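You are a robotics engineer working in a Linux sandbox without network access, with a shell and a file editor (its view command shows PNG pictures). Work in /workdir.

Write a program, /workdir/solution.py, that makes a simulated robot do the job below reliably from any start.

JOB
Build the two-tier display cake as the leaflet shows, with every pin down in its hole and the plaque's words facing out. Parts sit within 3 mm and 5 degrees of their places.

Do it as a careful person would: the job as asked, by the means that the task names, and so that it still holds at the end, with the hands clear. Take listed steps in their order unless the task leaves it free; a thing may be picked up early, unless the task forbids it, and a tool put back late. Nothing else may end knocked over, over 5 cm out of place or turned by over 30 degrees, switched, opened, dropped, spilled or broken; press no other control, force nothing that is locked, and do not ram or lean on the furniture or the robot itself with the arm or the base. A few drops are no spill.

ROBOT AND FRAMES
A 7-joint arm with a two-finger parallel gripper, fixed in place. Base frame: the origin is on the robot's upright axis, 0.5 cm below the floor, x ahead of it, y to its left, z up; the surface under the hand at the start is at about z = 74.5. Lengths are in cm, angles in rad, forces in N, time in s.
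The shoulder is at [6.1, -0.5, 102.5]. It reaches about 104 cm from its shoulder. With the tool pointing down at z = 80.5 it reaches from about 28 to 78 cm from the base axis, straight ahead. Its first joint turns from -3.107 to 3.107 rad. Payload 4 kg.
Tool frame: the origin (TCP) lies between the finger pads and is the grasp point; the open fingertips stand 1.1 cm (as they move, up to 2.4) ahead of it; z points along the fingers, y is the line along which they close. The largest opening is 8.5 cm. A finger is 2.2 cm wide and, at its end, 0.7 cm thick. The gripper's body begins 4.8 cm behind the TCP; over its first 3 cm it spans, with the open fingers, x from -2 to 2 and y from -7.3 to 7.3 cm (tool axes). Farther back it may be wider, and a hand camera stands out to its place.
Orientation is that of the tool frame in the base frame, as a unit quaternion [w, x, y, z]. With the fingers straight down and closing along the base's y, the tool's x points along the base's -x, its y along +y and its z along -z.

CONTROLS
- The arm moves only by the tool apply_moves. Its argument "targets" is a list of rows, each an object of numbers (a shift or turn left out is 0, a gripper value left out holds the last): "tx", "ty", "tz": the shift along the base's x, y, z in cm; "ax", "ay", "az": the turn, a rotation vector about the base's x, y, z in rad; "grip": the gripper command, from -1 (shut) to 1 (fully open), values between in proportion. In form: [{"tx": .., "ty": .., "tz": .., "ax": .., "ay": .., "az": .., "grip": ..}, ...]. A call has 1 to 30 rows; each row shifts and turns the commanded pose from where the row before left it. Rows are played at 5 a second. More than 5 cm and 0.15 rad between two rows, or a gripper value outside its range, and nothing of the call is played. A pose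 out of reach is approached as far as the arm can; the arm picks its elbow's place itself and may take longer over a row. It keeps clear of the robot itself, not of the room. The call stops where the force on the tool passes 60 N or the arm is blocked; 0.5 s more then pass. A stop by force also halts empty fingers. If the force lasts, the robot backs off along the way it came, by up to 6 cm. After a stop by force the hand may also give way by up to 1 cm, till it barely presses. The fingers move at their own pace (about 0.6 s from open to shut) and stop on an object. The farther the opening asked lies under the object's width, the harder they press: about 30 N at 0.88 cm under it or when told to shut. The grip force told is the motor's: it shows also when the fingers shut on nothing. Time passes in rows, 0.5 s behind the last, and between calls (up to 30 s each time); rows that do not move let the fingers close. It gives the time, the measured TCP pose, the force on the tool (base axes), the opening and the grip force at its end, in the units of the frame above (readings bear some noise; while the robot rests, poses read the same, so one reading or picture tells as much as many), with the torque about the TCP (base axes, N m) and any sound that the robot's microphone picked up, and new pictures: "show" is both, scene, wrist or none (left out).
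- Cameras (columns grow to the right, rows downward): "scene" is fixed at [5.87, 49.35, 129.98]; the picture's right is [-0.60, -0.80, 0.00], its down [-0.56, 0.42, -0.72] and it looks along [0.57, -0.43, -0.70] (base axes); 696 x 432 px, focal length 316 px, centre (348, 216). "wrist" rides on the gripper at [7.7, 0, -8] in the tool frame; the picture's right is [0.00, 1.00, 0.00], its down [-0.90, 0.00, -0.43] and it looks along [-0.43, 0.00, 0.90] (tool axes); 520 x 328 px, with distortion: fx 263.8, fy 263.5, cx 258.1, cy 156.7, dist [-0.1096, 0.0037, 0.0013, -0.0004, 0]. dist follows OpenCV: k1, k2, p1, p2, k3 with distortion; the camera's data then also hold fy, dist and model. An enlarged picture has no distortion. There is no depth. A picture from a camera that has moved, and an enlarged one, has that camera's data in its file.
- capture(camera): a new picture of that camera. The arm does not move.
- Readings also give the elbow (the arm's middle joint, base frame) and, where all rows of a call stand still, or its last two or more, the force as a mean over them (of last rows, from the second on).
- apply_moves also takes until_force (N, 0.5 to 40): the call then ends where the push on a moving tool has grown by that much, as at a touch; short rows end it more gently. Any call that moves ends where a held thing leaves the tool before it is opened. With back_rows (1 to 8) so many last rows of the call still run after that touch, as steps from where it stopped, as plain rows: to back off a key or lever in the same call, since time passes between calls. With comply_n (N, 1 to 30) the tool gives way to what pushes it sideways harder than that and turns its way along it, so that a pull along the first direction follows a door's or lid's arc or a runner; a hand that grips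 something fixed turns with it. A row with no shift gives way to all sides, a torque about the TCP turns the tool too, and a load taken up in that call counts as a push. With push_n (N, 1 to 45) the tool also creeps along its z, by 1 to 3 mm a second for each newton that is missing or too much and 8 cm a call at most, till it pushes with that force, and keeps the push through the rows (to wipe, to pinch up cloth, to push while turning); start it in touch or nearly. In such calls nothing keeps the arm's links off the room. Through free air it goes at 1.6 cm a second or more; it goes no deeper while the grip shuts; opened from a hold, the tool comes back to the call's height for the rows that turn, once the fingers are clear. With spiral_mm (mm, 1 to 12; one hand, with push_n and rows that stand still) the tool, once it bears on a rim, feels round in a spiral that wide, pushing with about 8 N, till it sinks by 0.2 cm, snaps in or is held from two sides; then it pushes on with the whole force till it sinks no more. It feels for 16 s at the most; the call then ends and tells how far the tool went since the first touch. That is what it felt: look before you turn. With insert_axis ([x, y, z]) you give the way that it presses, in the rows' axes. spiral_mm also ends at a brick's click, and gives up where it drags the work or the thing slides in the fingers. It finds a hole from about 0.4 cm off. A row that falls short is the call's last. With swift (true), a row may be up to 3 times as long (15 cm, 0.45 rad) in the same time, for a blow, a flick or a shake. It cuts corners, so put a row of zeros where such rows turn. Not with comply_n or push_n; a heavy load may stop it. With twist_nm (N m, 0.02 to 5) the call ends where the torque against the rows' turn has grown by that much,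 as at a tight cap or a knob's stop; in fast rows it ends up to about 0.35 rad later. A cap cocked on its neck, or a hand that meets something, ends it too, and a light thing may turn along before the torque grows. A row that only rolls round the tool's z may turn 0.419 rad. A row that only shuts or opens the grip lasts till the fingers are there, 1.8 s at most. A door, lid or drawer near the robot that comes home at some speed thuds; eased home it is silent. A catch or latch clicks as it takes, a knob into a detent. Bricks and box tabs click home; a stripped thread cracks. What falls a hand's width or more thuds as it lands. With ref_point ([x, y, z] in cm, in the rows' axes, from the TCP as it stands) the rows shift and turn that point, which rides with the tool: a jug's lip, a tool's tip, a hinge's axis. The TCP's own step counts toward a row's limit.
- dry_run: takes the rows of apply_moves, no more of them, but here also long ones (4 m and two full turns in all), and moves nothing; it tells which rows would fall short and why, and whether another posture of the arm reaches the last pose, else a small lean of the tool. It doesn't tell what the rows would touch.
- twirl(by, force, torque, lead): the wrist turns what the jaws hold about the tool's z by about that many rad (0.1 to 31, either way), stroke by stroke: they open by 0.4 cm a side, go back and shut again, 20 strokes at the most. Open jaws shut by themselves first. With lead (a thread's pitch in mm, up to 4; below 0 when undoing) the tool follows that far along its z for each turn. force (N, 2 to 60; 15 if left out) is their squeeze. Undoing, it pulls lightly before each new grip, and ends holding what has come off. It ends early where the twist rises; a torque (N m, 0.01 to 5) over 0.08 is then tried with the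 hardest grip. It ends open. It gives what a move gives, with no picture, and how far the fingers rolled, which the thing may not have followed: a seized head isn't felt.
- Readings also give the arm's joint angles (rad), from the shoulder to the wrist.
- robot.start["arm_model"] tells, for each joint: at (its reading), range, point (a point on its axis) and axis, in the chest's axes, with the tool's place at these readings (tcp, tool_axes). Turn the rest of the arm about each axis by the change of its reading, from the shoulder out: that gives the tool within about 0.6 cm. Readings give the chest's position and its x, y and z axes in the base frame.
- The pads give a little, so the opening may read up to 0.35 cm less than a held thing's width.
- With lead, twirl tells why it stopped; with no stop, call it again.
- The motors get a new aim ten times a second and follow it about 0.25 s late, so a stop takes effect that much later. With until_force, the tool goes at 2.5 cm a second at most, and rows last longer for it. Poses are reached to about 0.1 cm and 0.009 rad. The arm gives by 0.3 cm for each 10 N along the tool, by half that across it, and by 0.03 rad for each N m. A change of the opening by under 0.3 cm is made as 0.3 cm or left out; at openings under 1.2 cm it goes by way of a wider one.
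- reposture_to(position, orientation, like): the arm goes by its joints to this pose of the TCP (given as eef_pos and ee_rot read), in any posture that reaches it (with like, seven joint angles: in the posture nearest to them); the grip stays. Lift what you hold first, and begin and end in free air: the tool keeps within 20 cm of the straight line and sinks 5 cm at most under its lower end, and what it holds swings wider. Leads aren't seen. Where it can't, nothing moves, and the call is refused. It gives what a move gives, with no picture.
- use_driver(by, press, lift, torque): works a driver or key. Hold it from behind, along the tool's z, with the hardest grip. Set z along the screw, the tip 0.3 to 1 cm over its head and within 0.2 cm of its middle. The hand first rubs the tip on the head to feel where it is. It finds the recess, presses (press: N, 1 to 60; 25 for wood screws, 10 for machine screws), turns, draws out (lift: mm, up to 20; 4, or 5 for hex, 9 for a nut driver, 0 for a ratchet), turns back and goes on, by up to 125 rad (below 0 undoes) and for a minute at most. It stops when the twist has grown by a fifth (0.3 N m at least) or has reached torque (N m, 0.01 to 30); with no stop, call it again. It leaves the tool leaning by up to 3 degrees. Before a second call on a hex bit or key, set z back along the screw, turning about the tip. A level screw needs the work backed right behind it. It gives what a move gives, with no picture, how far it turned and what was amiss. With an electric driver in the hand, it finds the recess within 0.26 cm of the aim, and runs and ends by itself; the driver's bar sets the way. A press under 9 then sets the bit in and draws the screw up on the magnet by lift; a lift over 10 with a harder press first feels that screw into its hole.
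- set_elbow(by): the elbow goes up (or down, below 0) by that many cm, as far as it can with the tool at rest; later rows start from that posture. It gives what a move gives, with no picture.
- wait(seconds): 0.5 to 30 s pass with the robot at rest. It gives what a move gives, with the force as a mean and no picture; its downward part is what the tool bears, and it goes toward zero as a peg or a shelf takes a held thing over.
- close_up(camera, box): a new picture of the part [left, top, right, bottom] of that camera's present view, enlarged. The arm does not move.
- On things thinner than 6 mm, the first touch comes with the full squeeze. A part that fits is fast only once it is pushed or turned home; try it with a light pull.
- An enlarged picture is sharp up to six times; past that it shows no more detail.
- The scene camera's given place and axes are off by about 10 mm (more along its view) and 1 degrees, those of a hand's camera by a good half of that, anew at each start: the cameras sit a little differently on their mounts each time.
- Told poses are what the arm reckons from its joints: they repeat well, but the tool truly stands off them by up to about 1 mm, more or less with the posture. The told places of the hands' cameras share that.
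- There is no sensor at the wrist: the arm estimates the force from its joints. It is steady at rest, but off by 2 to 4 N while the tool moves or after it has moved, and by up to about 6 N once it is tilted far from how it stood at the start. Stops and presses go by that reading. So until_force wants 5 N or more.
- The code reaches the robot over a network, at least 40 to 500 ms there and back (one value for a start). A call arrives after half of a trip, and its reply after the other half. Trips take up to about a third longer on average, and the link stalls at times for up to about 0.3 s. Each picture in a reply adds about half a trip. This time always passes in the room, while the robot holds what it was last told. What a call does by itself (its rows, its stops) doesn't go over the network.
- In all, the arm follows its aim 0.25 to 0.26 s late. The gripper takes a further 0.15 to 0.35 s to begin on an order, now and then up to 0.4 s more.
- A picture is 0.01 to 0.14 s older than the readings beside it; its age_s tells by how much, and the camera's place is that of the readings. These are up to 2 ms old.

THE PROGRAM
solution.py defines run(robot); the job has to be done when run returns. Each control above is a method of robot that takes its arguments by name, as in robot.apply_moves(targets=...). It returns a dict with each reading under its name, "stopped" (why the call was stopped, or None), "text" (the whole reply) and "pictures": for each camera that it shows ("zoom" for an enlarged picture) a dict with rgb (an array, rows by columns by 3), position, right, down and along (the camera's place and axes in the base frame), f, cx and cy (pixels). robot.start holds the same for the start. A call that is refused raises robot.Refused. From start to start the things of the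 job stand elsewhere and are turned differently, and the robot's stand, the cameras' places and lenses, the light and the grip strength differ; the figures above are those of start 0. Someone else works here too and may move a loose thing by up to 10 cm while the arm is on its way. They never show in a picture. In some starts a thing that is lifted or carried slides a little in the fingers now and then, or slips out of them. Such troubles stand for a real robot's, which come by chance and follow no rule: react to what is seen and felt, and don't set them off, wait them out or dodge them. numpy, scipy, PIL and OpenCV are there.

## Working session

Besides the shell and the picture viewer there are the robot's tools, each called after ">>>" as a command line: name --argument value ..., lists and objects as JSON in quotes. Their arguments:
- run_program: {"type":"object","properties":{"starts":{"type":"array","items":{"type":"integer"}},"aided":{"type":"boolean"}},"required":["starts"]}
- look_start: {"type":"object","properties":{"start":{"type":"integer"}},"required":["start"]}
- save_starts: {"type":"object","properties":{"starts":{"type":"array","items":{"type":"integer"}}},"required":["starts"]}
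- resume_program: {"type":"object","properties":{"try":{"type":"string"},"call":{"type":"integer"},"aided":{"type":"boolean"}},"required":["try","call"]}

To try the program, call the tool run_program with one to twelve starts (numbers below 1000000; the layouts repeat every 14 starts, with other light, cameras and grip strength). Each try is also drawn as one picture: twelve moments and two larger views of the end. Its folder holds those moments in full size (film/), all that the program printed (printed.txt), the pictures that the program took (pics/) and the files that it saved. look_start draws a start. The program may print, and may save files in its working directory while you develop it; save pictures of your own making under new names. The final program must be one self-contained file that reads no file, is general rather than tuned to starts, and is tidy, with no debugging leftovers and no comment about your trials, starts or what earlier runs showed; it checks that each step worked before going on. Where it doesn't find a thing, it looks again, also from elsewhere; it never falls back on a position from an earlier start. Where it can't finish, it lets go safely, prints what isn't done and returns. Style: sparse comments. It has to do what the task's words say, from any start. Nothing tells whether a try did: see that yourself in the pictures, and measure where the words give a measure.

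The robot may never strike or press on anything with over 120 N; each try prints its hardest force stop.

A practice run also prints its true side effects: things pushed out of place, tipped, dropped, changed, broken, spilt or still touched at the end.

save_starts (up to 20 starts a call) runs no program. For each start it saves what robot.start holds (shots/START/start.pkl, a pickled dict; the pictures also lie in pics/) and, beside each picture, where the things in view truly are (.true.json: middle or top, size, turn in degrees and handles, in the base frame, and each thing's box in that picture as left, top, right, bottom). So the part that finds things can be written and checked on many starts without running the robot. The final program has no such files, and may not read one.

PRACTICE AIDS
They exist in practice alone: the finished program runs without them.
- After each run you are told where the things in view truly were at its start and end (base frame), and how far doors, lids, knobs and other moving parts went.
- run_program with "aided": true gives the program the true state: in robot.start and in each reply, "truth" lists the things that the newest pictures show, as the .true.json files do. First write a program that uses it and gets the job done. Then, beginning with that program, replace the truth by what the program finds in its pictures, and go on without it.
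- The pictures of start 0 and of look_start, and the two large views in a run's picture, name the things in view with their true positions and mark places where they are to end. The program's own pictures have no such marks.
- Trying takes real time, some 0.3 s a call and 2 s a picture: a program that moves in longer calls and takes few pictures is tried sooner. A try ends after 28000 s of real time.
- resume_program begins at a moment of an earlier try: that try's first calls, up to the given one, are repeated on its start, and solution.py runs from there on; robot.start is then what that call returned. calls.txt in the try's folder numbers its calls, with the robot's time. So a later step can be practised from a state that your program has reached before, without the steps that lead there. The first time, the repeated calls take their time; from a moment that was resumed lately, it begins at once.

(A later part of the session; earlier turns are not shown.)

>>> run_program --starts '[135,136,137,138,139,140,141,142]'

```text
start 135: the program ran to its end; ended at 1368 s after 677 calls; force stops 0; side effects: none; picture: runs/047_start135/film.png
truly, at the start (base frame, cm): large display cake middle [53.2, 15.9, 78.9], turned -87.0 degrees; wax strawberry middle [68.6, 41.5, 76.3], turned -160.0 degrees; green melon ball middle [43.1, 54.7, 76.5], turned 80.0 degrees; orange melon ball middle [40.5, 33.0, 76.0], turned 106.0 degrees; wax strawberry middle [28.6, 36.9, 76.3], turned 102.0 degrees; green melon ball middle [42.1, 51.9, 76.8], turned -168.0 degrees; orange melon ball middle [35.6, 27.7, 76.0], turned 61.0 degrees; wax strawberry middle [35.1, 47.2, 76.3], turned -171.0 degrees; green melon ball middle [34.5, 33.0, 76.0], turned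 -122.0 degrees; orange melon ball middle [65.6, 36.5, 76.2], turned -84.0 degrees; cake pillar middle [32.3, -6.3, 78.1], turned 76.0 degrees; cake pillar middle [38.0, 5.9, 78.1], turned 128.0 degrees; cake pillar middle [31.8, 14.0, 78.1], turned -164.0 degrees; small display cake middle [64.3, -7.2, 79.9], turned 34.0 degrees; birthday candle middle [39.6, -23.6, 79.5], turned 91.0 degrees; birthday candle middle [44.1, -5.1, 79.5], turned 91.0 degrees
truly, at the end (base frame, cm): large display cake middle [53.2, 15.9, 78.9], turned -87.0 degrees; wax strawberry middle [57.1, 10.0, 83.6], turned -38.0 degrees; green melon ball middle [60.1, 13.9, 83.3], turned 57.0 degrees; orange melon ball middle [47.5, 20.2, 83.3], turned 112.0 degrees; wax strawberry middle [56.4, 22.2, 83.6], turned -56.0 degrees; green melon ball middle [48.1, 11.0, 83.3], turned -13.0 degrees; orange melon ball middle [59.8, 18.7, 83.3], turned 27.0 degrees; wax strawberry middle [46.1, 15.5, 83.6], turned 134.0 degrees; green melon ball middle [51.6, 22.8, 83.3], turned -110.0 degrees; orange melon ball middle [52.4, 8.8, 83.3], turned 118.0 degrees; cake pillar middle [51.6, 12.6, 84.5], turned -145.0 degrees; cake pillar middle [51.2, 18.9, 84.5], turned -135.0 degrees; cake pillar middle [56.8, 16.1, 84.5], turned 23.0 degrees; small display cake middle [53.2, 15.9, 91.6], turned 34.0 degrees; birthday candle middle [56.5, 14.3, 94.9], turned -146.0 degrees; birthday candle middle [53.5, 12.2, 94.9], turned -71.0 degrees
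The cake is built.

start 136: the program ran to its end; ended at 1383 s after 690 calls; force stops 0; side effects: none; picture: runs/047_start136/film.png
truly, at the start (base frame, cm): large display cake middle [64.1, 20.8, 77.8], turned -98.0 degrees; wax strawberry middle [38.4, 22.9, 75.2], turned 169.0 degrees; green melon ball middle [55.0, 36.2, 74.9], turned -15.0 degrees; orange melon ball middle [69.9, 41.8, 75.6], turned -5.0 degrees; wax strawberry middle [43.0, 44.5, 75.2], turned -180.0 degrees; green melon ball middle [52.2, 64.4, 75.6], turned 45.0 degrees; orange melon ball middle [44.9, 33.5, 74.9], turned -64.0 degrees; wax strawberry middle [46.7, 21.0, 75.2], turned 163.0 degrees; green melon ball middle [77.5, 52.0, 75.1], turned -84.0 degrees; orange melon ball middle [57.1, 34.9, 75.6], turned -13.0 degrees; cake pillar middle [42.8, 18.5, 77.0], turned -113.0 degrees; cake pillar middle [51.4, -28.9, 77.0], turned 35.0 degrees; cake pillar middle [47.4, 7.4, 77.0], turned -44.0 degrees; small display cake middle [68.0, -3.2, 78.8], turned 114.0 degrees; birthday candle middle [44.1, -16.4, 78.4], turned 86.0 degrees; birthday candle middle [49.9, 1.7, 78.4], turned 86.0 degrees
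truly, at the end (base frame, cm): large display cake middle [64.1, 20.8, 77.8], turned -98.0 degrees; wax strawberry middle [57.1, 21.7, 82.5], turned 74.0 degrees; green melon ball middle [63.8, 27.9, 82.2], turned 36.0 degrees; orange melon ball middle [62.0, 14.0, 82.2], turned 79.0 degrees; green melon ball middle [58.2, 16.9, 82.2], turned 100.0 degrees; orange melon ball middle [59.3, 26.0, 82.2], turned -137.0 degrees; wax strawberry middle [68.4, 26.4, 82.5], turned -91.0 degrees; cake pillar middle [62.0, 17.9, 83.4], turned 89.0 degrees; cake pillar middle [62.8, 24.1, 83.4], turned -83.0 degrees; small display cake middle [64.1, 20.7, 90.5], turned 142.0 degrees; birthday candle middle [67.1, 18.5, 93.8], turned -11.0 degrees; birthday candle middle [63.7, 17.1, 93.8], turned 34.0 degrees; birthday candle middle [61.2, 23.0, 93.8], turned 108.0 degrees; birthday candle middle [64.6, 24.4, 93.8], turned -86.0 degrees; birthday candle middle [60.7, 19.3, 93.8], turned -11.0 degrees; birthday candle middle [67.6, 22.1, 93.8], turned -11.0 degrees
The cake is built.

start 137: the program ran to its end; ended at 1718 s after 777 calls; force stops 0; side effects: none; picture: runs/047_start137/film.png
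truly, at the start (base frame, cm): large display cake middle [48.8, 34.9, 78.8], turned 14.0 degrees; wax strawberry middle [37.5, 70.3, 76.2], turned 179.0 degrees; green melon ball middle [64.2, 52.2, 75.9], turned -126.0 degrees; orange melon ball middle [51.0, 65.2, 75.9], turned 44.0 degrees; wax strawberry middle [34.0, 44.7, 76.3], turned 152.0 degrees; green melon ball middle [62.0, 65.1, 76.7], turned -143.0 degrees; orange melon ball middle [46.2, 48.4, 76.4], turned 38.0 degrees; wax strawberry middle [29.8, 59.7, 76.2], turned -78.0 degrees; green melon ball middle [32.8, 34.9, 75.9], turned 148.0 degrees; orange melon ball middle [27.9, 57.4, 76.5], turned -46.0 degrees; cake pillar middle [56.5, -7.8, 78.0], turned 111.0 degrees; cake pillar middle [63.7, -9.0, 78.0], turned 125.0 degrees; cake pillar middle [34.3, 19.6, 78.0], turned -154.0 degrees; small display cake middle [61.6, 14.5, 79.8], turned -24.0 degrees; birthday candle middle [43.2, -5.7, 79.4], turned 103.0 degrees; birthday candle middle [43.5, 13.3, 79.4], turned 103.0 degrees
truly, at the end (base frame, cm): large display cake middle [48.8, 34.9, 78.8], turned 14.0 degrees; wax strawberry middle [54.0, 39.8, 83.6], turned -117.0 degrees; green melon ball middle [42.4, 32.0, 83.2], turned -127.0 degrees; orange melon ball middle [44.9, 40.8, 83.2], turned -43.0 degrees; wax strawberry middle [50.5, 28.0, 83.6], turned 152.0 degrees; green melon ball middle [54.6, 30.7, 83.2], turned -62.0 degrees; orange melon ball middle [45.7, 28.5, 83.2], turned 151.0 degrees; wax strawberry middle [42.0, 36.9, 83.6], turned -47.0 degrees; green melon ball middle [49.6, 42.0, 83.2], turned 153.0 degrees; orange melon ball middle [55.9, 35.4, 83.2], turned -82.0 degrees; cake pillar middle [48.0, 38.4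, 84.4], turned -115.0 degrees; cake pillar middle [46.3, 32.4, 84.4], turned -41.0 degrees; cake pillar middle [52.3, 33.9, 84.4], turned -45.0 degrees; small display cake middle [48.9, 34.9, 91.5], turned 134.0 degrees; birthday candle middle [46.4, 37.6, 94.8], turned 132.0 degrees; birthday candle middle [52.5, 35.8, 94.8], turned 177.0 degrees
The cake is built.

start 138: the program ran to its end; ended at 118 s after 57 calls; force stops 0; side effects: none; picture: runs/047_start138/film.png
truly, at the start (base frame, cm): large display cake middle [42.6, 42.2, 77.5], turned -53.0 degrees; wax strawberry middle [19.9, 77.2, 74.9], turned -79.0 degrees; green melon ball middle [38.1, 75.1, 74.6], turned -43.0 degrees; orange melon ball middle [36.8, 55.4, 74.6], turned -164.0 degrees; wax strawberry middle [20.4, 45.5, 74.9], turned 97.0 degrees; green melon ball middle [16.4, 46.3, 75.1], turned 28.0 degrees; orange melon ball middle [0.6, 58.9, 74.6], turned -160.0 degrees; wax strawberry middle [43.5, 72.1, 74.9], turned -34.0 degrees; green melon ball middle [28.4, 41.3, 75.3], turned -61.0 degrees; orange melon ball middle [31.4, 71.2, 74.6], turned 154.0 degrees; cake pillar middle [16.5, 44.3, 76.7], turned -21.0 degrees; cake pillar middle [54.5, 24.7, 76.7], turned -60.0 degrees; cake pillar middle [42.3, 23.2, 76.7], turned -100.0 degrees; small display cake middle [67.1, 45.4, 78.5], turned -123.0 degrees; birthday candle middle [51.0, -2.0, 78.1], turned 124.0 degrees; birthday candle middle [44.7, 15.9, 78.1], turned 124.0 degrees
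truly, at the end (base frame, cm): large display cake middle [42.6, 42.2, 77.5], turned -53.0 degrees; wax strawberry middle [19.9, 77.2, 74.9], turned -79.0 degrees; green melon ball middle [38.1, 75.1, 74.6], turned -43.0 degrees; orange melon ball middle [36.8, 55.4, 74.6], turned -164.0 degrees; wax strawberry middle [20.4, 45.5, 74.9], turned 97.0 degrees; green melon ball middle [16.4, 46.3, 75.1], turned 28.0 degrees; orange melon ball middle [0.6, 58.9, 74.6], turned -160.0 degrees; wax strawberry middle [43.5, 72.1, 74.9], turned -34.0 degrees; green melon ball middle [28.4, 41.3, 75.3], turned -61.0 degrees; orange melon ball middle [31.4, 71.2, 74.6], turned 154.0 degrees; cake pillar middle [16.5, 44.3, 76.7], turned -21.0 degrees; cake pillar middle [54.5, 24.7, 76.7], turned -60.0 degrees; cake pillar middle [42.3, 23.2, 76.7], turned -100.0 degrees; small display cake middle [67.1, 45.4, 78.5], turned -123.0 degrees; birthday candle middle [51.0, -2.0, 78.1], turned 124.0 degrees; birthday candle middle [44.7, 15.9, 78.1], turned 124.0 degrees
Nothing is done: the arm stopped on its way (stopped in row 7: the arm was blocked (arm near the robot's body); the commanded pose is now the measured one).

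start 139: the program ran to its end; ended at 1495 s after 697 calls; force stops 0; side effects: none; picture: runs/047_start139/film.png
truly, at the start (base frame, cm): large display cake middle [52.9, 21.7, 77.4], turned -78.0 degrees; wax strawberry middle [32.8, 56.6, 74.9], turned -107.0 degrees; green melon ball middle [30.8, 59.6, 75.0], turned 10.0 degrees; orange melon ball middle [60.1, 38.8, 75.3], turned 73.0 degrees; wax strawberry middle [35.5, 43.1, 74.9], turned 89.0 degrees; green melon ball middle [34.7, 66.0, 74.6], turned 156.0 degrees; orange melon ball middle [49.4, 35.1, 75.0], turned -177.0 degrees; wax strawberry middle [30.8, 24.4, 74.8], turned 21.0 degrees; green melon ball middle [69.8, 43.3, 74.6], turned -174.0 degrees; orange melon ball middle [28.9, 44.9, 74.5], turned 57.0 degrees; cake pillar middle [37.5, 9.2, 76.6], turned -93.0 degrees; cake pillar middle [42.2, -30.5, 76.6], turned 9.0 degrees; cake pillar middle [36.4, -1.5, 76.6], turned 61.0 degrees; small display cake middle [64.3, -1.1, 78.4], turned -163.0 degrees; birthday candle middle [49.5, -16.6, 78.0], turned 112.0 degrees; birthday candle middle [46.7, 2.1, 78.0], turned 112.0 degrees
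truly, at the end (base frame, cm): large display cake middle [52.9, 21.7, 77.4], turned -78.0 degrees; wax strawberry middle [57.6, 16.4, 82.2], turned -4.0 degrees; green melon ball middle [48.6, 16.1, 81.9], turned 89.0 degrees; orange melon ball middle [46.7, 25.0, 81.9], turned -135.0 degrees; wax strawberry middle [46.0, 20.2, 82.2], turned 18.0 degrees; green melon ball middle [50.3, 28.3, 81.9], turned 175.0 degrees; orange melon ball middle [53.2, 14.6, 81.9], turned -7.0 degrees; wax strawberry middle [55.1, 28.4, 82.2], turned -49.0 degrees; green melon ball middle [59.9, 20.7, 81.9], turned -168.0 degrees; orange melon ball middle [58.9, 25.4, 81.9], turned -137.0 degrees; cake pillar middle [56.5, 22.5, 83.0], turned -74.0 degrees; cake pillar middle [50.5, 24.4, 83.0], turned 58.0 degrees; cake pillar middle [51.8, 18.3, 83.0], turned -70.0 degrees; small display cake middle [52.9, 21.8, 90.1], turned 42.0 degrees; birthday candle middle [52.1, 25.4, 93.4], turned 5.0 degrees; birthday candle middle [56.5, 20.7, 93.4], turned -176.0 degrees
The cake is built.

start 140: the program ran to its end; ended at 1334 s after 707 calls; force stops 0; side effects: none; picture: runs/047_start140/film.png
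truly, at the start (base frame, cm): large display cake middle [52.3, 22.5, 78.1], turned -81.0 degrees; wax strawberry middle [48.2, 36.3, 75.5], turned 117.0 degrees; green melon ball middle [33.0, 44.6, 75.8], turned -68.0 degrees; orange melon ball middle [33.9, 56.9, 75.5], turned -174.0 degrees; wax strawberry middle [54.6, 56.0, 75.5], turned 171.0 degrees; green melon ball middle [67.1, 45.4, 75.8], turned -117.0 degrees; orange melon ball middle [60.1, 46.1, 75.3], turned 134.0 degrees; wax strawberry middle [36.9, 24.9, 75.6], turned 91.0 degrees; green melon ball middle [48.4, 39.4, 76.0], turned -111.0 degrees; orange melon ball middle [26.6, 41.1, 75.2], turned 93.0 degrees; cake pillar middle [54.4, -26.7, 77.4], turned -32.0 degrees; cake pillar middle [55.3, -7.2, 77.4], turned -52.0 degrees; cake pillar middle [37.6, 16.7, 77.4], turned -59.0 degrees; small display cake middle [66.4, 1.1, 79.2], turned -143.0 degrees; birthday candle middle [41.1, -17.7, 78.7], turned 98.0 degrees; birthday candle middle [43.2, 1.2, 78.7], turned 98.0 degrees
truly, at the end (base frame, cm): large display cake middle [52.3, 22.6, 78.1], turned -81.0 degrees; wax strawberry middle [45.2, 21.5, 82.9], turned 172.0 degrees; green melon ball middle [47.6, 17.3, 82.6], turned -157.0 degrees; orange melon ball middle [52.1, 15.4, 82.6], turned 44.0 degrees; wax strawberry middle [56.7, 17.0, 82.9], turned 9.0 degrees; green melon ball middle [59.2, 21.2, 82.6], turned 4.0 degrees; orange melon ball middle [46.2, 26.3, 82.6], turned 149.0 degrees; wax strawberry middle [54.9, 29.1, 82.9], turned 140.0 degrees; green melon ball middle [50.0, 29.3, 82.6], turned -8.0 degrees; orange melon ball middle [58.4, 25.9, 82.6], turned -109.0 degrees; cake pillar middle [50.1, 25.4, 83.7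], turned -10.0 degrees; cake pillar middle [55.9, 23.1, 83.7], turned 61.0 degrees; cake pillar middle [51.0, 19.2, 83.7], turned -65.0 degrees; small display cake middle [52.3, 22.6, 90.8], turned -81.0 degrees; birthday candle middle [55.8, 21.3, 94.1], turned 16.0 degrees; birthday candle middle [49.5, 20.3, 94.2], turned 91.0 degrees
The cake is built.

start 141: the program ran to its end; ended at 1601 s after 680 calls; force stops 0; side effects: none; picture: runs/047_start141/film.png
truly, at the start (base frame, cm): large display cake middle [45.1, -36.4, 78.2], turned -126.0 degrees; wax strawberry middle [49.8, 5.4, 75.6], turned -42.0 degrees; green melon ball middle [70.4, 0.2, 75.8], turned -31.0 degrees; orange melon ball middle [59.0, -32.4, 75.3], turned 113.0 degrees; wax strawberry middle [81.8, -12.3, 75.6], turned -89.0 degrees; green melon ball middle [48.1, -6.4, 75.3], turned 58.0 degrees; orange melon ball middle [20.5, -33.1, 75.3], turned 179.0 degrees; wax strawberry middle [49.7, -21.1, 75.6], turned 17.0 degrees; green melon ball middle [41.8, 0.7, 76.1], turned 49.0 degrees; orange melon ball middle [69.5, -6.9, 76.1], turned -173.0 degrees; cake pillar middle [7.9, -63.8, 75.3], turned 122.0 degrees; cake pillar middle [15.2, -73.9, 77.4], turned 106.0 degrees; cake pillar middle [8.5, -67.3, 77.4], turned 60.0 degrees; small display cake middle [47.1, -65.8, 79.2], turned -98.0 degrees; birthday candle middle [10.7, -57.8, 78.8], turned 50.0 degrees; birthday candle middle [26.1, -46.8, 78.8], turned 50.0 degrees
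truly, at the end (base frame, cm): large display cake middle [45.1, -36.4, 78.2], turned -126.0 degrees; wax strawberry middle [51.6, -33.6, 82.9], turned -115.0 degrees; green melon ball middle [38.0, -37.0, 82.6], turned 101.0 degrees; orange melon ball middle [51.9, -38.4, 82.6], turned 163.0 degrees; wax strawberry middle [39.4, -32.3, 82.9], turned -66.0 degrees; green melon ball middle [48.2, -30.0, 82.6], turned -36.0 degrees; orange melon ball middle [43.3, -29.5, 82.6], turned -112.0 degrees; cake pillar middle [45.5, -32.8, 83.8], turned -27.0 degrees; cake pillar middle [48.0, -38.5, 83.8], turned 10.0 degrees; cake pillar middle [41.8, -37.9, 83.8], turned 58.0 degrees; small display cake middle [45.2, -36.4, 90.9], turned -6.0 degrees; birthday candle middle [41.5, -36.1, 94.2], turned 75.0 degrees; birthday candle middle [43.0, -39.4, 94.2], turned -106.0 degrees; birthday candle middle [47.3, -33.5, 94.2], turned -121.0 degrees; birthday candle middle [48.9, -36.8, 94.2], turned -136.0 degrees; birthday candle middle [46.7, -39.8, 94.2], turned 117.0 degrees
The cake is built.

start 142: the program ran to its end; ended at 1208 s after 651 calls; force stops 0; side effects: none; picture: runs/047_start142/film.png
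truly, at the start (base frame, cm): large display cake middle [63.3, 2.9, 78.7], turned -116.0 degrees; wax strawberry middle [43.8, 23.7, 76.1], turned 130.0 degrees; green melon ball middle [53.5, 23.7, 77.6], turned -55.0 degrees; orange melon ball middle [55.6, 41.1, 75.9], turned -37.0 degrees; wax strawberry middle [56.0, 45.8, 76.1], turned 80.0 degrees; green melon ball middle [76.0, 30.6, 75.9], turned -169.0 degrees; orange melon ball middle [66.5, 40.8, 76.6], turned 78.0 degrees; wax strawberry middle [65.8, 37.9, 76.1], turned -177.0 degrees; green melon ball middle [54.5, 16.4, 75.9], turned -35.0 degrees; orange melon ball middle [46.1, -6.4, 75.9], turned 176.0 degrees; cake pillar middle [32.8, -22.5, 77.9], turned 41.0 degrees; cake pillar middle [63.4, -39.4, 77.9], turned 5.0 degrees; cake pillar middle [35.9, -11.0, 77.9], turned -21.0 degrees; small display cake middle [61.6, -21.9, 79.7], turned -116.0 degrees; birthday candle middle [37.7, -31.2, 79.3], turned 66.0 degrees; birthday candle middle [49.4, -16.2, 79.3], turned 66.0 degrees
truly, at the end (base frame, cm): large display cake middle [63.4, 2.9, 78.7], turned -116.0 degrees; wax strawberry middle [57.0, 6.0, 83.5], turned 4.0 degrees; green melon ball middle [65.3, 9.8, 83.2], turned -67.0 degrees; orange melon ball middle [59.3, -2.9, 83.2], turned -175.0 degrees; wax strawberry middle [69.2, 6.9, 83.5], turned -44.0 degrees; green melon ball middle [68.3, -2.1, 83.2], turned 48.0 degrees; orange melon ball middle [60.4, 9.4, 83.2], turned -163.0 degrees; wax strawberry middle [63.9, -4.2, 83.5], turned -46.0 degrees; green melon ball middle [56.5, 1.1, 83.2], turned 119.0 degrees; cake pillar middle [66.6, 1.4, 84.3], turned 136.0 degrees; cake pillar middle [63.1, 6.5, 84.3], turned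 -171.0 degrees; cake pillar middle [60.4, 0.9, 84.3], turned -152.0 degrees; small display cake middle [63.3, 2.9, 91.4], turned 124.0 degrees; birthday candle middle [64.9, 6.2, 94.7], turned 101.0 degrees; birthday candle middle [59.6, 2.6, 94.7], turned -36.0 degrees; birthday candle middle [65.4, -0.2, 94.7], turned 161.0 degrees
The cake is built.
```

```bash
cd /workdir; ls runs/047_start138; cut -c1-260 runs/047_start138/calls.txt | tail -60; cat dev/src/60_move.py dev/src/20_arm.py
```

```text
calls.txt
film
film.png
pics
printed.txt
solution.py
1 2.0 s apply_moves
2 7.5 s reposture_to
3 10.8 s apply_moves
4 10.9 s capture
5 13.1 s apply_moves
6 13.2 s capture
7 15.2 s apply_moves
8 15.3 s capture
9 17.2 s apply_moves
10 17.4 s capture
11 20.1 s apply_moves
12 20.3 s capture
13 22.2 s apply_moves
14 22.4 s capture
15 24.5 s apply_moves
16 24.6 s capture
17 26.6 s apply_moves
18 26.9 s capture
19 28.8 s apply_moves
20 28.9 s capture
21 31.1 s apply_moves
22 31.2 s capture
23 33.2 s apply_moves
24 33.3 s capture
25 35.7 s apply_moves
26 35.9 s capture
27 36.9 s set_elbow
28 38.6 s apply_moves
29 38.7 s capture
30 41.0 s apply_moves
31 41.2 s capture
32 43.5 s apply_moves
33 43.6 s capture
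34 46.5 s apply_moves
35 46.7 s capture
36 49.0 s apply_moves
37 49.2 s capture
38 52.1 s apply_moves
39 52.3 s capture
40 59.2 s apply_moves
41 59.3 s capture
42 62.5 s apply_moves
43 62.6 s capture
44 68.0 s apply_moves
45 68.1 s capture
46 71.0 s set_elbow
47 77.3 s apply_moves
48 78.8 s apply_moves
49 78.9 s capture
50 79.2 s close_up
51 109.7 s apply_moves
52 109.9 s close_up
53 111.9 s apply_moves
54 112.0 s close_up
55 113.9 s set_elbow
56 116.0 s apply_moves
57 117.5 s apply_moves
# ---------------------------------------------------------------- moving and looking

class Mover:
    """Takes the hand through free air."""

    def __init__(self, arm, camera, kinematics):
        self.arm, self.camera, self.kin = arm, camera, kinematics

    def route(self, goal, relief):
        """A low path to the goal within the working range and clear of all things, or None."""
        kin = self.kin
        ends = kin.split(self.arm.pose), kin.split(goal)
        least = min(kin.slack(self.arm.pose), kin.slack(goal), 0) - 0.04

        def free(a, b, margin):
            poses = kin.arc(a, b, 2)
            return kin.slack(poses).min() > least and relief.roomy(poses, self.arm.opening, self.arm.load, margin).all()

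        def ways_up(end, height):
            for upright, inward in product((1, 0.6, 0), (0, 4, -5, 10, -12, 20)):
                via = np.r_[end[0], end[1] - inward, max(end[2], height), upright * end[3:5], end[5]]
                if free(via, via, 2.0) and (free(end, via, 0.3) or upright == 1 and inward == 0):
                    yield via

        if free(*ends, 2.0):
            return list(kin.arc(*ends))
        for height in min(ends[0][2], ends[1][2]) + np.arange(3, 45, 3):
            for first, second in product(*(islice(ways_up(end, height), 0, 12, 3) for end in ends)):
                if free(first, second, 2.0):
                    return [*kin.arc(ends[0], first), *kin.arc(first, second), *kin.arc(second, ends[1])]
        return None

    def travel(self, goal, relief):
        arm, kin = self.arm, self.kin
        while (path := self.route(goal, relief)) is None:
            height = arm.pose.p[2]
            if height < kin.shoulder[2]:
                arm.slide(kin.drawn_in(arm.pose.shifted(9 * UP)))
            if arm.pose.p[2] < height + 3:
                kin.failures.append(goal)
                raise Setback("there is no free way for the hand")
        if kin.follow(arm.joints, path) is None or (abs(arm.joints[2]) > 0.9 and not len(arm.load)):
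            arm.raise_elbow()
        if kin.follow(arm.joints, path) is None:
            self.untwist(goal, relief)
            path = self.route(goal, relief)
        path = [arm.pose] + (path or [])
        if len(path) < 2 or not arm.play(path[1:]):
            reason, reached = arm.stopped, np.argmin([norm(pose.p - arm.pose.p) for pose in path])
            arm.play(path[:reached][::-1][:3])
            kin.failures.append(goal)
            raise Setback(f"the arm stopped on its way ({reason or 'out of reach'})")

    def untwist(self, goal, relief):
        """Goes by the joints, high above everything, to a tidy posture on the goal's side."""
        arm, kin = self.arm, self.kin
        here, there = (kin.join([min(azimuth, MAST_AZIMUTH - 0.65), 54, kin.shoulder[2] + 7, 0, 0, twist])
                       for azimuth, *_, twist in (kin.split(arm.pose), kin.split(goal)))
        arm.play(self.route(here, relief) or line(arm.pose, here))
        for _ in range(3):
            if arm.pose.p[2] > kin.shoulder[2] - 2:
                with suppress(arm.robot.Refused):
                    return arm.reposture(there, kin.tidy_joints(there))
                with suppress(arm.robot.Refused):
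                    return self.turn_wrist_over(kin.tidy_joints(there))
            unwound = rot(-0.9 * arm.joints[6] * kin.forward(arm.joints)[2][6]) @ arm.pose.R
            arm.slide(Pose(at_height(arm.pose.p, there.p[2]), unwound))
            arm.raise_elbow()
            there = there.shifted(4 * UP)
        raise Setback("the arm finds no better posture")

    def turn_wrist_over(self, joints):
        """Goes to a posture in short steps, rolling the forearm while the wrist is straight and high."""
        stops = np.array([self.arm.joints, self.arm.joints, joints, joints])
        stops[1:3, [1, 3]] = 0.3, 1.4
        stops[1:3, 5] = 0.25 * np.sign(stops[1:3, 5])
        for start, end in zip(stops, stops[1:]):
            for step in np.linspace(start, end, 4)[1:]:
                pose = self.kin.forward(step)[0]
                if pose.p[2] > self.kin.shoulder[2] - 2:
                    self.arm.reposture(pose, step)

    def viewpoint(self, point, relief, distance, wanted=None, unlike=()):
        """A tool pose that shows a point, from a wanted side or from another side than earlier views."""
        kin, on_tool = self.kin, self.camera.on_tool
        pans, row = ([-0.55, 0.55], -0.28) if len(self.arm.load) else ([-0.3, 0, 0.3], -0.08)
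        lean, side, twist, pan = every(rad([0, 14, 28, 42]), circle(8), rad(np.arange(-150, 151, 25)), pans)
        turn = rot_z(bearing(point - kin.shoulder)) @ rot(lean[:, None] * heading(side)) @ rot_z(twist) @ TOOL_DOWN
        toward = -dot(turn, (unit(outer(pan, AHEAD) + [0, row, 1]) @ on_tool.R.T)[:, None])
        tools = Pose(point + distance * toward - turn @ on_tool.p, turn)
        slack = kin.slack(tools)
        cost = (0.4 * lean + 0.25 * norm(rotvec(turn @ self.arm.pose.R.T), axis=-1) + 0.3 * ramp(slack, 0.4, 0)
                + 0.3 * abs(pan) + 2.0 * ~relief.in_sight(point, point + toward) + kin.misgiving(tools))
        if wanted is None:
            cost += 2 * np.maximum(angle_between(toward, UP) - rad(32), 0)
        else:
            cost += 4 * angle_between(toward, wanted)
        for view in unlike:
            cost += 5 * np.maximum(rad(42) - angle_between(toward, view.origin - point), 0)
        for extra in (0, 5, 10, 18):
            backed = tools.shifted(extra * toward)
            reached = kin.slack(backed) >= 0.08
            best = np.argsort(cost + 99 * ~reached)[:150]
            good = (reached[best] & (cost[best] < cost.min() + 1 + extra / 3)
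                    & relief.roomy(backed[best], self.arm.opening, self.arm.load))
            if good.any():
                return backed[best[good.argmax()]]
        raise Setback("no place to look from")

    def look_at(self, point, relief, distance, radius=None, **options):
        """A wide view toward a point, or a close one of what lies within a radius of it."""
        self.travel(self.viewpoint(point, relief, distance, **options), relief)
        return self.camera.close(point, radius) if radius else self.camera.wide()


# ---------------------------------------------------------------- arm

TOOL_DOWN = np.diag([1.0, -1.0, -1.0])
FULL_OPENING = 8.5
MAST_AZIMUTH = 1.92  # beyond this, the upper arm meets the camera mast


class Kinematics:
    """Predicts what the arm can reach and how its joints follow a path."""

    def __init__(self, start):
        model = start["arm_model"]
        origin, axes = np.array(start["chest position"]), np.array(start["chest axes"])
        self.zero = np.array(model["at"])
        self.limits = np.array(model["range"])
        self.points = origin + np.array(model["point"]) @ axes
        self.axes = unit(np.array(model["axis"]) @ axes)
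        self.tcp = origin + np.array(model["tcp"]) @ axes
        self.tool = (np.array(model["tool_axes"]) @ axes).T
        self.shoulder = at_height(self.points[0], self.points[1, 2])
        self.upper = norm(self.points[3] - self.points[1])
        self.fore = norm(self.points[5] - self.points[3])
        self.hand = norm(self.tcp - self.points[5])
        self.failures = []

    def forward(self, joints):
        turn, shift, points, axes = np.eye(3), np.zeros(3), [], []
        for point, axis, step in zip(self.points, self.axes, rot(self.axes * (joints - self.zero)[:, None])):
            points.append(turn @ point + shift)
            axes.append(turn @ axis)
            shift = shift + turn @ (point - step @ point)
            turn = turn @ step
        return Pose(turn @ self.tcp + shift, turn @ self.tool), np.array(points), np.array(axes)

    def follow(self, joints, path):
        """Joint angles at the end of a path; None if a joint runs out, or the elbow sinks or nears the mast."""
        for aim in path:
            for _ in range(3):
                tool, points, axes = self.forward(joints)
                J = np.vstack([np.cross(axes, tool.p - points).T / 100, axes.T])
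                error = np.r_[(aim.p - tool.p) / 100, rotvec(aim.R @ tool.R.T)]
                joints = joints + J.T @ np.linalg.solve(J @ J.T + 1e-5 * np.eye(6), error)
            slack = np.minimum(joints - self.limits[:, 0], self.limits[:, 1] - joints).min()
            elbow = points[3] - self.shoulder
            if slack < 0.02 or norm(error) > 0.004 or joints[5] < 0.1 or elbow[2] < -8 \
                    or (bearing(elbow) > MAST_AZIMUTH and norm(elbow[:2]) > 10):
                return None
        return joints

    def posture(self, pose):
        """The elbow-up arm at poses: shoulder to wrist, shoulder to elbow, and the wrist's three angles."""
        span = pose.p - self.hand * pose.z - self.shoulder
        length = norm(span, axis=-1, keepdims=True)
        along = span / length
        cos = np.clip((self.upper ** 2 + length ** 2 - self.fore ** 2) / (2 * self.upper * length), -1, 1)
        elbow = self.upper * (along * cos + unit(UP - along * along[..., 2:]) * np.sqrt(1 - cos ** 2))
        hinge = unit(np.cross(span - elbow, pose.z))
        outward = np.cross(pose.z, hinge)
        return (span, elbow, angle_between(hinge, np.cross(UP, along)), angle_between(span - elbow, pose.z),
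                np.arctan2(dot(pose.y, outward), dot(pose.x, outward)))

    def slack(self, pose):
        """How far poses lie inside the working range; below 0 they are outside."""
        span, elbow, forearm_roll, bend, hand_roll = self.posture(pose)
        length = norm(span, axis=-1)
        return np.min([(self.upper + self.fore - 1.0 - length) / 15, (length - 27) / 15,
                       (dot(elbow, heading(bearing(span))) - 4) / 15, bend - 0.3, self.limits[5, 1] - 0.1 - bend,
                       2.3 - forearm_roll, 0.6 * (2.9 - abs(hand_roll)), 3 * (MAST_AZIMUTH - abs(bearing(span)))], 0)

    def misgiving(self, pose):
        """A cost for poses that resemble those at which something has failed."""
        return sum(1.2 * (flat_distance(pose.p, failed.p) < 3) * (pose.z @ failed.z > 0.94)
                   * (abs(pose.y @ failed.y) > 0.9) for failed in self.failures)

    def drawn_in(self, pose, margin=0.7):
        """Poses, moved toward the robot if they lie beyond its reach."""
        span = self.posture(pose)[0]
        most = np.sqrt(np.maximum((self.upper + self.fore - margin) ** 2 - span[..., 2:] ** 2, 1))
        level = at_height(span, 0)
        return pose.shifted(-unit(level) * np.maximum(norm(level, axis=-1, keepdims=True) - most, 0))

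    def split(self, pose):
        """A pose as azimuth, radius, height, lean (two values) and twist about the tool."""
        azimuth = bearing(pose.p - self.shoulder)
        local = rot_z(-azimuth) @ pose.R
        lean = swing(-UP, local[:, 2])
        roll = self.posture(pose)[4]
        twist = roll + wrap(bearing((rot(-lean) @ local)[:, 0]) - roll)
        return np.array([azimuth, flat_distance(pose.p, self.shoulder), pose.p[2], lean[0], lean[1], twist])

    def join(self, values):
        azimuth, radius, z, lean_x, lean_y, twist = np.asarray(values, float).T
        return Pose(at_height(self.shoulder + radius[..., None] * heading(azimuth), z),
                    rot_z(azimuth) @ rot(np.stack([lean_x, lean_y, 0 * z], -1)) @ rot_z(twist) @ TOOL_DOWN)

    def arc(self, a, b, fineness=1):
        """Poses from one split pose to another, one for each row."""
        change = np.abs(b - a)
        length = norm([change[0] * max(a[1], b[1]), change[1], change[2]])
        count = int(fineness * max(length / 4.0, (change[0] + norm(change[3:5]) + change[5]) / 0.14)) + 1
        return self.join(np.linspace(a, b, count + 1)[1:])

    def tidy_joints(self, pose):
        """Joint angles for a pose with the elbow up and no joint wound up."""
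        joints = np.array([0, 0.5, 0, 1.4, 0, 1.2, 0])
        goal, (tool, _, axes) = self.split(pose), self.forward(joints)
        joints[[0, 6]] = (goal - self.split(tool))[[0, 5]] / axes[[0, 6], 2]
        reached = self.follow(joints, self.arc(self.split(self.forward(joints)[0]), goal))
        return joints if reached is None else reached


def line(start, end, step=3.0):
    """Poses on the straight way between two poses, one for each row."""
    shift, turn = end.p - start.p, rotvec(end.R @ start.R.T)
    count = int(max(norm(shift) / step, norm(turn) / 0.145)) + 1
    share = np.arange(1, count + 1)[:, None] / count
    return Pose(start.p + share * shift, rot(share * turn) @ start.R)


class Arm:
    """Plays poses on the robot and keeps its latest readings; load outlines what it holds, in the tool frame."""

    def __init__(self, robot):
        self.robot, self.load, self.slipped, self.asked = robot, NOTHING, False, FULL_OPENING
        self.note(robot.start)

    def note(self, reply):
        self.pose = Pose(reply["eef_pos"], Rotation.from_quat(np.roll(reply["ee_rot"], -1)).as_matrix())
        self.joints = np.array(reply["joint angles"], float)
        self.opening, self.grip_force = reply["gripper_width"], reply["grasp_force"]
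        self.stopped = reply.get("stopped")
        self.slipped |= "left the tool" in (self.stopped or "")

    def play(self, path, **options):
        """Moves through the poses; false if the robot stopped on the way."""
        path = list(path)
        for first in range(0, len(path), 28):
            poses = list(line(self.pose, path[first], 4.8)) + path[first + 1:first + 28]
            rows = [dict(zip(("tx", "ty", "tz", "ax", "ay", "az"), np.r_[b.p - a.p, rotvec(b.R @ a.R.T)].tolist()))
                    for a, b in zip([self.pose] + poses, poses)]
            try:
                self.note(self.robot.apply_moves(targets=rows[:30], **options))
            except self.robot.Refused as refusal:
                raise Setback(f"a move was refused ({refusal})") from refusal
            if self.stopped or norm(self.pose.p - poses[-1].p) > 1.0:
                return False
        return True

    def slide(self, goal, step=2.0, **options):
        return self.play(line(self.pose, goal, step), **options)

    def set_opening(self, width):
        grip = float(np.clip(2 * width / FULL_OPENING - 1, -1, 1))
        self.note(self.robot.apply_moves(targets=[{"grip": grip}] * 3))
        self.slipped, self.asked = False, width

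    def reposture(self, pose, joints):
        orientation = np.roll(Rotation.from_matrix(pose.R).as_quat(), 1)
        self.note(self.robot.reposture_to(position=pose.p.tolist(), orientation=orientation.tolist(),
                                          like=joints.tolist()))

    def raise_elbow(self):
        with suppress(self.robot.Refused):
            self.note(self.robot.set_elbow(by=20))
```

View /workdir/runs/047_start138/film.png

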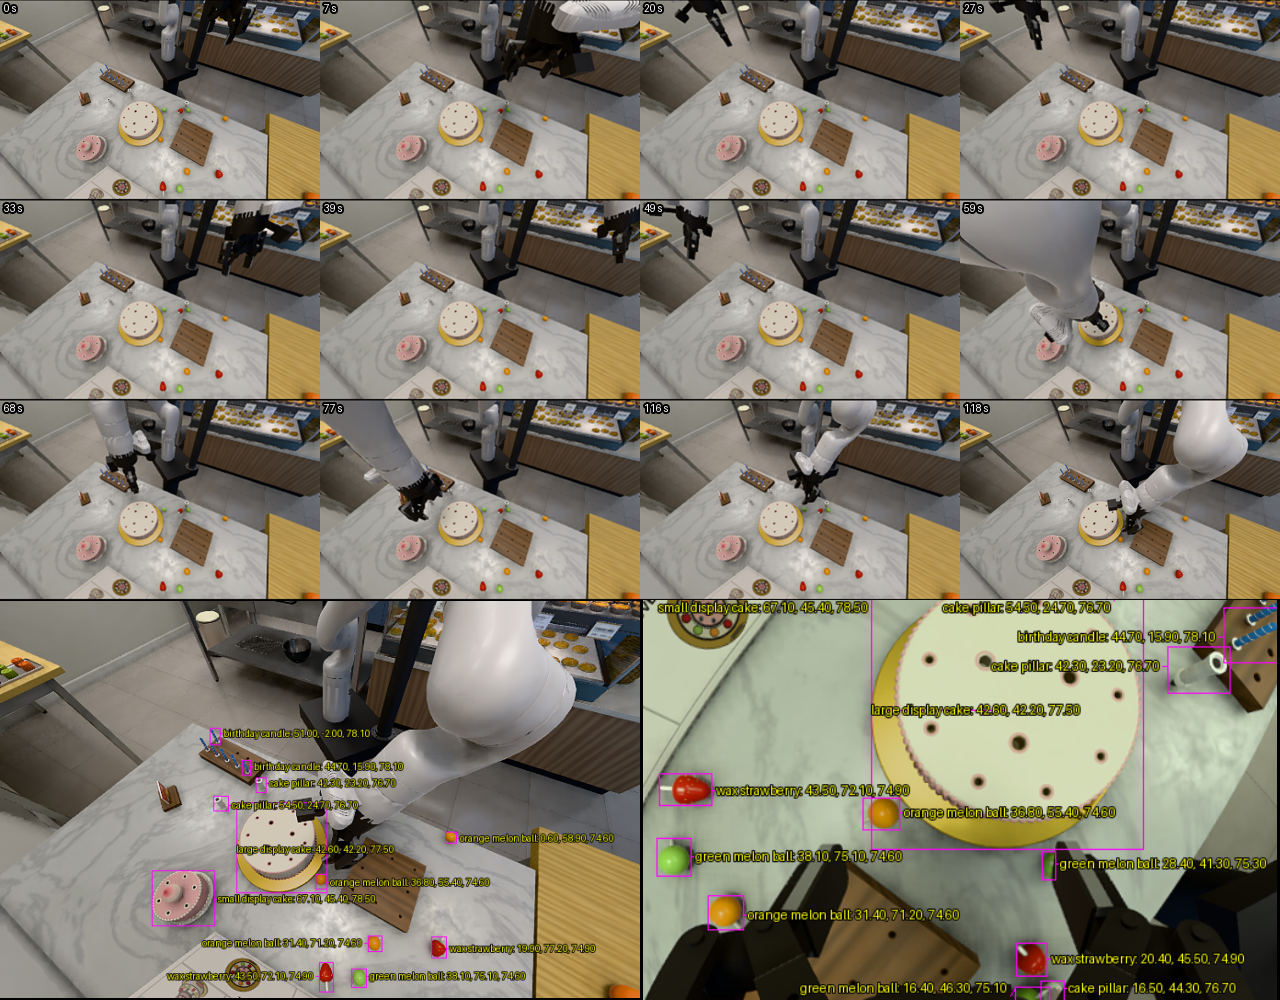

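```bash
cd /workdir && cp solution.py dev/final_047.py && cat > solution.py <<'E'
import pickle
def run(robot):
    s = robot.start
    print(s["joint angles"], s["elbow"], s["eef_pos"], s["ee_rot"])
    r = robot.set_elbow(by=20)
    print(r["joint angles"], r["elbow"], r["text"][:200])
    r = robot.set_elbow(by=20)
    print(r["joint angles"], r["elbow"], r["text"][:200])
    r = robot.set_elbow(by=-3)
    print(r["joint angles"], r["elbow"], r["text"][:200])
    r = robot.set_elbow(by=20)
    print(r["joint angles"], r["elbow"], r["text"][:200])
E
```

```text
(no output)
```

>>> resume_program --try "047_start138" --call 54

```text
start 138: the program ran to its end; ended at 120 s after 4 calls; force stops 0; side effects: none; picture: runs/048_start138/film.png
truly, at the start (base frame, cm): large display cake middle [42.6, 42.2, 77.5], turned -53.0 degrees; wax strawberry middle [19.9, 77.2, 74.9], turned -79.0 degrees; green melon ball middle [38.1, 75.1, 74.6], turned -43.0 degrees; orange melon ball middle [36.8, 55.4, 74.6], turned -164.0 degrees; wax strawberry middle [20.4, 45.5, 74.9], turned 97.0 degrees; green melon ball middle [16.4, 46.3, 75.1], turned 28.0 degrees; orange melon ball middle [0.6, 58.9, 74.6], turned -160.0 degrees; wax strawberry middle [43.5, 72.1, 74.9], turned -34.0 degrees; green melon ball middle [28.4, 41.3, 75.3], turned -61.0 degrees; orange melon ball middle [31.4, 71.2, 74.6], turned 154.0 degrees; cake pillar middle [16.5, 44.3, 76.7], turned -21.0 degrees; cake pillar middle [54.5, 24.7, 76.7], turned -60.0 degrees; cake pillar middle [42.3, 23.2, 76.7], turned -100.0 degrees; small display cake middle [67.1, 45.4, 78.5], turned -123.0 degrees; birthday candle middle [51.0, -2.0, 78.1], turned 124.0 degrees;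 birthday candle middle [44.7, 15.9, 78.1], turned 124.0 degrees
truly, at the end (base frame, cm): large display cake middle [42.6, 42.2, 77.5], turned -53.0 degrees; wax strawberry middle [19.9, 77.2, 74.9], turned -79.0 degrees; green melon ball middle [38.1, 75.1, 74.6], turned -43.0 degrees; orange melon ball middle [36.8, 55.4, 74.6], turned -164.0 degrees; wax strawberry middle [20.4, 45.5, 74.9], turned 97.0 degrees; green melon ball middle [16.4, 46.3, 75.1], turned 28.0 degrees; wax strawberry middle [43.5, 72.1, 74.9], turned -34.0 degrees; green melon ball middle [28.4, 41.3, 75.3], turned -61.0 degrees; orange melon ball middle [31.4, 71.2, 74.6], turned 154.0 degrees; cake pillar middle [16.5, 44.3, 76.7], turned -21.0 degrees; cake pillar middle [54.5, 24.7, 76.7], turned -60.0 degrees; cake pillar middle [42.3, 23.2, 76.7], turned -100.0 degrees; small display cake middle [67.1, 45.4, 78.5], turned -123.0 degrees; birthday candle middle [51.0, -2.0, 78.1], turned 124.0 degrees; birthday candle middle [44.7, 15.9, 78.1], turned 124.0 degrees; birthday candle middle [47.2, 12.0, 78.1], turned 124.0 degrees
[1.546, 1.11, 0.859, 0.73, -0.253, 1.527, -1.365] [7.69, 37.9, 120.79] [36.13, 56.88, 91.23] [0.096, 0.957, -0.157, 0.224]
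[1.424, 1.045, 0.417, 0.719, 0.122, 1.515, -1.527] [11.89, 36.11, 123.3] t: 113.9
eef_pos: [36.22, 56.8, 91.26]
ee_rot: [0.097, 0.957, -0.157, 0.223]
ft_force: [0.4, 0.6, -2.8]
moment: [-0.05, -0.13, 0.15]
gripper_width: 8.53
grasp_force: 0.0
joint angles: [1.424, 1.045, 0
[1.342, 1.033, 0.145, 0.714, 0.349, 1.534, -1.621] [14.81, 35.09, 123.9] t: 115.3
eef_pos: [36.3, 56.77, 91.19]
ee_rot: [0.097, 0.957, -0.157, 0.223]
ft_force: [-0.5, -0.7, -2.4]
moment: [0.01, -0.2, 0.16]
gripper_width: 8.53
grasp_force: 0.2
joint angles: [1.342, 1.033, 0
[1.524, 1.093, 0.773, 0.731, -0.18, 1.517, -1.396] [8.5, 37.49, 121.51] t: 117.4
eef_pos: [36.26, 56.77, 91.17]
ee_rot: [0.097, 0.957, -0.157, 0.223]
ft_force: [-1.1, 0.3, -2.1]
moment: [-0.12, -0.15, 0.25]
gripper_width: 8.53
grasp_force: 0.0
joint angles: [1.524, 1.093,
[1.37, 1.035, 0.234, 0.717, 0.276, 1.524, -1.592] [13.79, 35.4, 123.8] t: 119.4
eef_pos: [36.27, 56.78, 91.2]
ee_rot: [0.097, 0.957, -0.157, 0.223]
ft_force: [-2.0, -0.2, -1.5]
moment: [-0.14, -0.3, 0.11]
gripper_width: 8.53
grasp_force: 0.0
joint angles: [1.37, 1.035, 0
```

>>> resume_program --try "047_start138" --call 56

```text
start 138: the program ran to its end; ended at 123 s after 4 calls; force stops 0; side effects: none; picture: runs/049_start138/film.png
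truly, at the start (base frame, cm): large display cake middle [42.6, 42.2, 77.5], turned -53.0 degrees; wax strawberry middle [19.9, 77.2, 74.9], turned -79.0 degrees; green melon ball middle [38.1, 75.1, 74.6], turned -43.0 degrees; orange melon ball middle [36.8, 55.4, 74.6], turned -164.0 degrees; wax strawberry middle [20.4, 45.5, 74.9], turned 97.0 degrees; green melon ball middle [16.4, 46.3, 75.1], turned 28.0 degrees; orange melon ball middle [0.6, 58.9, 74.6], turned -160.0 degrees; wax strawberry middle [43.5, 72.1, 74.9], turned -34.0 degrees; green melon ball middle [28.4, 41.3, 75.3], turned -61.0 degrees; orange melon ball middle [31.4, 71.2, 74.6], turned 154.0 degrees; cake pillar middle [16.5, 44.3, 76.7], turned -21.0 degrees; cake pillar middle [54.5, 24.7, 76.7], turned -60.0 degrees; cake pillar middle [42.3, 23.2, 76.7], turned -100.0 degrees; small display cake middle [67.1, 45.4, 78.5], turned -123.0 degrees; birthday candle middle [51.0, -2.0, 78.1], turned 124.0 degrees; birthday candle middle [44.7, 15.9, 78.1], turned 124.0 degrees
truly, at the end (base frame, cm): large display cake middle [42.6, 42.2, 77.5], turned -53.0 degrees; wax strawberry middle [19.9, 77.2, 74.9], turned -79.0 degrees; green melon ball middle [38.1, 75.1, 74.6], turned -43.0 degrees; orange melon ball middle [36.8, 55.4, 74.6], turned -164.0 degrees; wax strawberry middle [20.4, 45.5, 74.9], turned 97.0 degrees; green melon ball middle [16.4, 46.3, 75.1], turned 28.0 degrees; orange melon ball middle [0.6, 58.9, 74.6], turned -160.0 degrees; wax strawberry middle [43.5, 72.1, 74.9], turned -34.0 degrees; green melon ball middle [28.4, 41.3, 75.3], turned -61.0 degrees; orange melon ball middle [31.4, 71.2, 74.6], turned 154.0 degrees; cake pillar middle [16.5, 44.3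, 76.7], turned -21.0 degrees; cake pillar middle [54.5, 24.7, 76.7], turned -60.0 degrees; cake pillar middle [42.3, 23.2, 76.7], turned -100.0 degrees; small display cake middle [67.1, 45.4, 78.5], turned -123.0 degrees; birthday candle middle [51.0, -2.0, 78.1], turned 124.0 degrees; birthday candle middle [44.7, 15.9, 78.1], turned 124.0 degrees
[1.637, 0.492, 0.452, 1.845, 0.347, 0.749, -1.55] [5.3, 20.09, 139.41] [30.16, 40.47, 91.23] [0.004, 0.973, -0.029, 0.228]
[1.435, 0.473, 0.164, 1.833, 0.529, 0.808, -1.717] [9.18, 19.01, 139.9] t: 117.5
eef_pos: [30.28, 40.51, 91.17]
ee_rot: [0.005, 0.973, -0.03, 0.227]
ft_force: [-0.9, -0.8, -2.4]
moment: [0.11, -0.21, 0.24]
gripper_width: 8.53
grasp_force: 0.0
joint angles: [1.435, 0.473, 
[1.435, 0.473, 0.164, 1.833, 0.527, 0.808, -1.717] [9.18, 19.01, 139.9] t: 118.5
eef_pos: [30.28, 40.5, 91.17]
ee_rot: [0.005, 0.973, -0.03, 0.227]
ft_force: [-1.1, -0.7, -2.3]
moment: [0.11, -0.25, 0.24]
gripper_width: 8.53
grasp_force: 0.1
joint angles: [1.435, 0.473, 0
[0.803, 0.607, -0.771, 1.808, 1.007, 1.127, -2.119] [22.99, 16.5, 137.29] t: 121.1
eef_pos: [30.28, 40.5, 91.17]
ee_rot: [0.005, 0.973, -0.03, 0.227]
ft_force: [0.5, -0.1, -1.5]
moment: [0.01, -0.07, 0.15]
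gripper_width: 8.53
grasp_force: 0.1
joint angles: [0.803, 0.607, -0
[1.155, 0.489, -0.229, 1.82, 0.738, 0.911, -1.902] [14.39, 17.71, 139.7] t: 123.1
eef_pos: [30.28, 40.51, 91.19]
ee_rot: [0.005, 0.973, -0.03, 0.227]
ft_force: [0.4, -0.8, -0.9]
moment: [0.05, -0.14, 0.12]
gripper_width: 8.53
grasp_force: 0.1
joint angles: [1.155, 0.489, -
```

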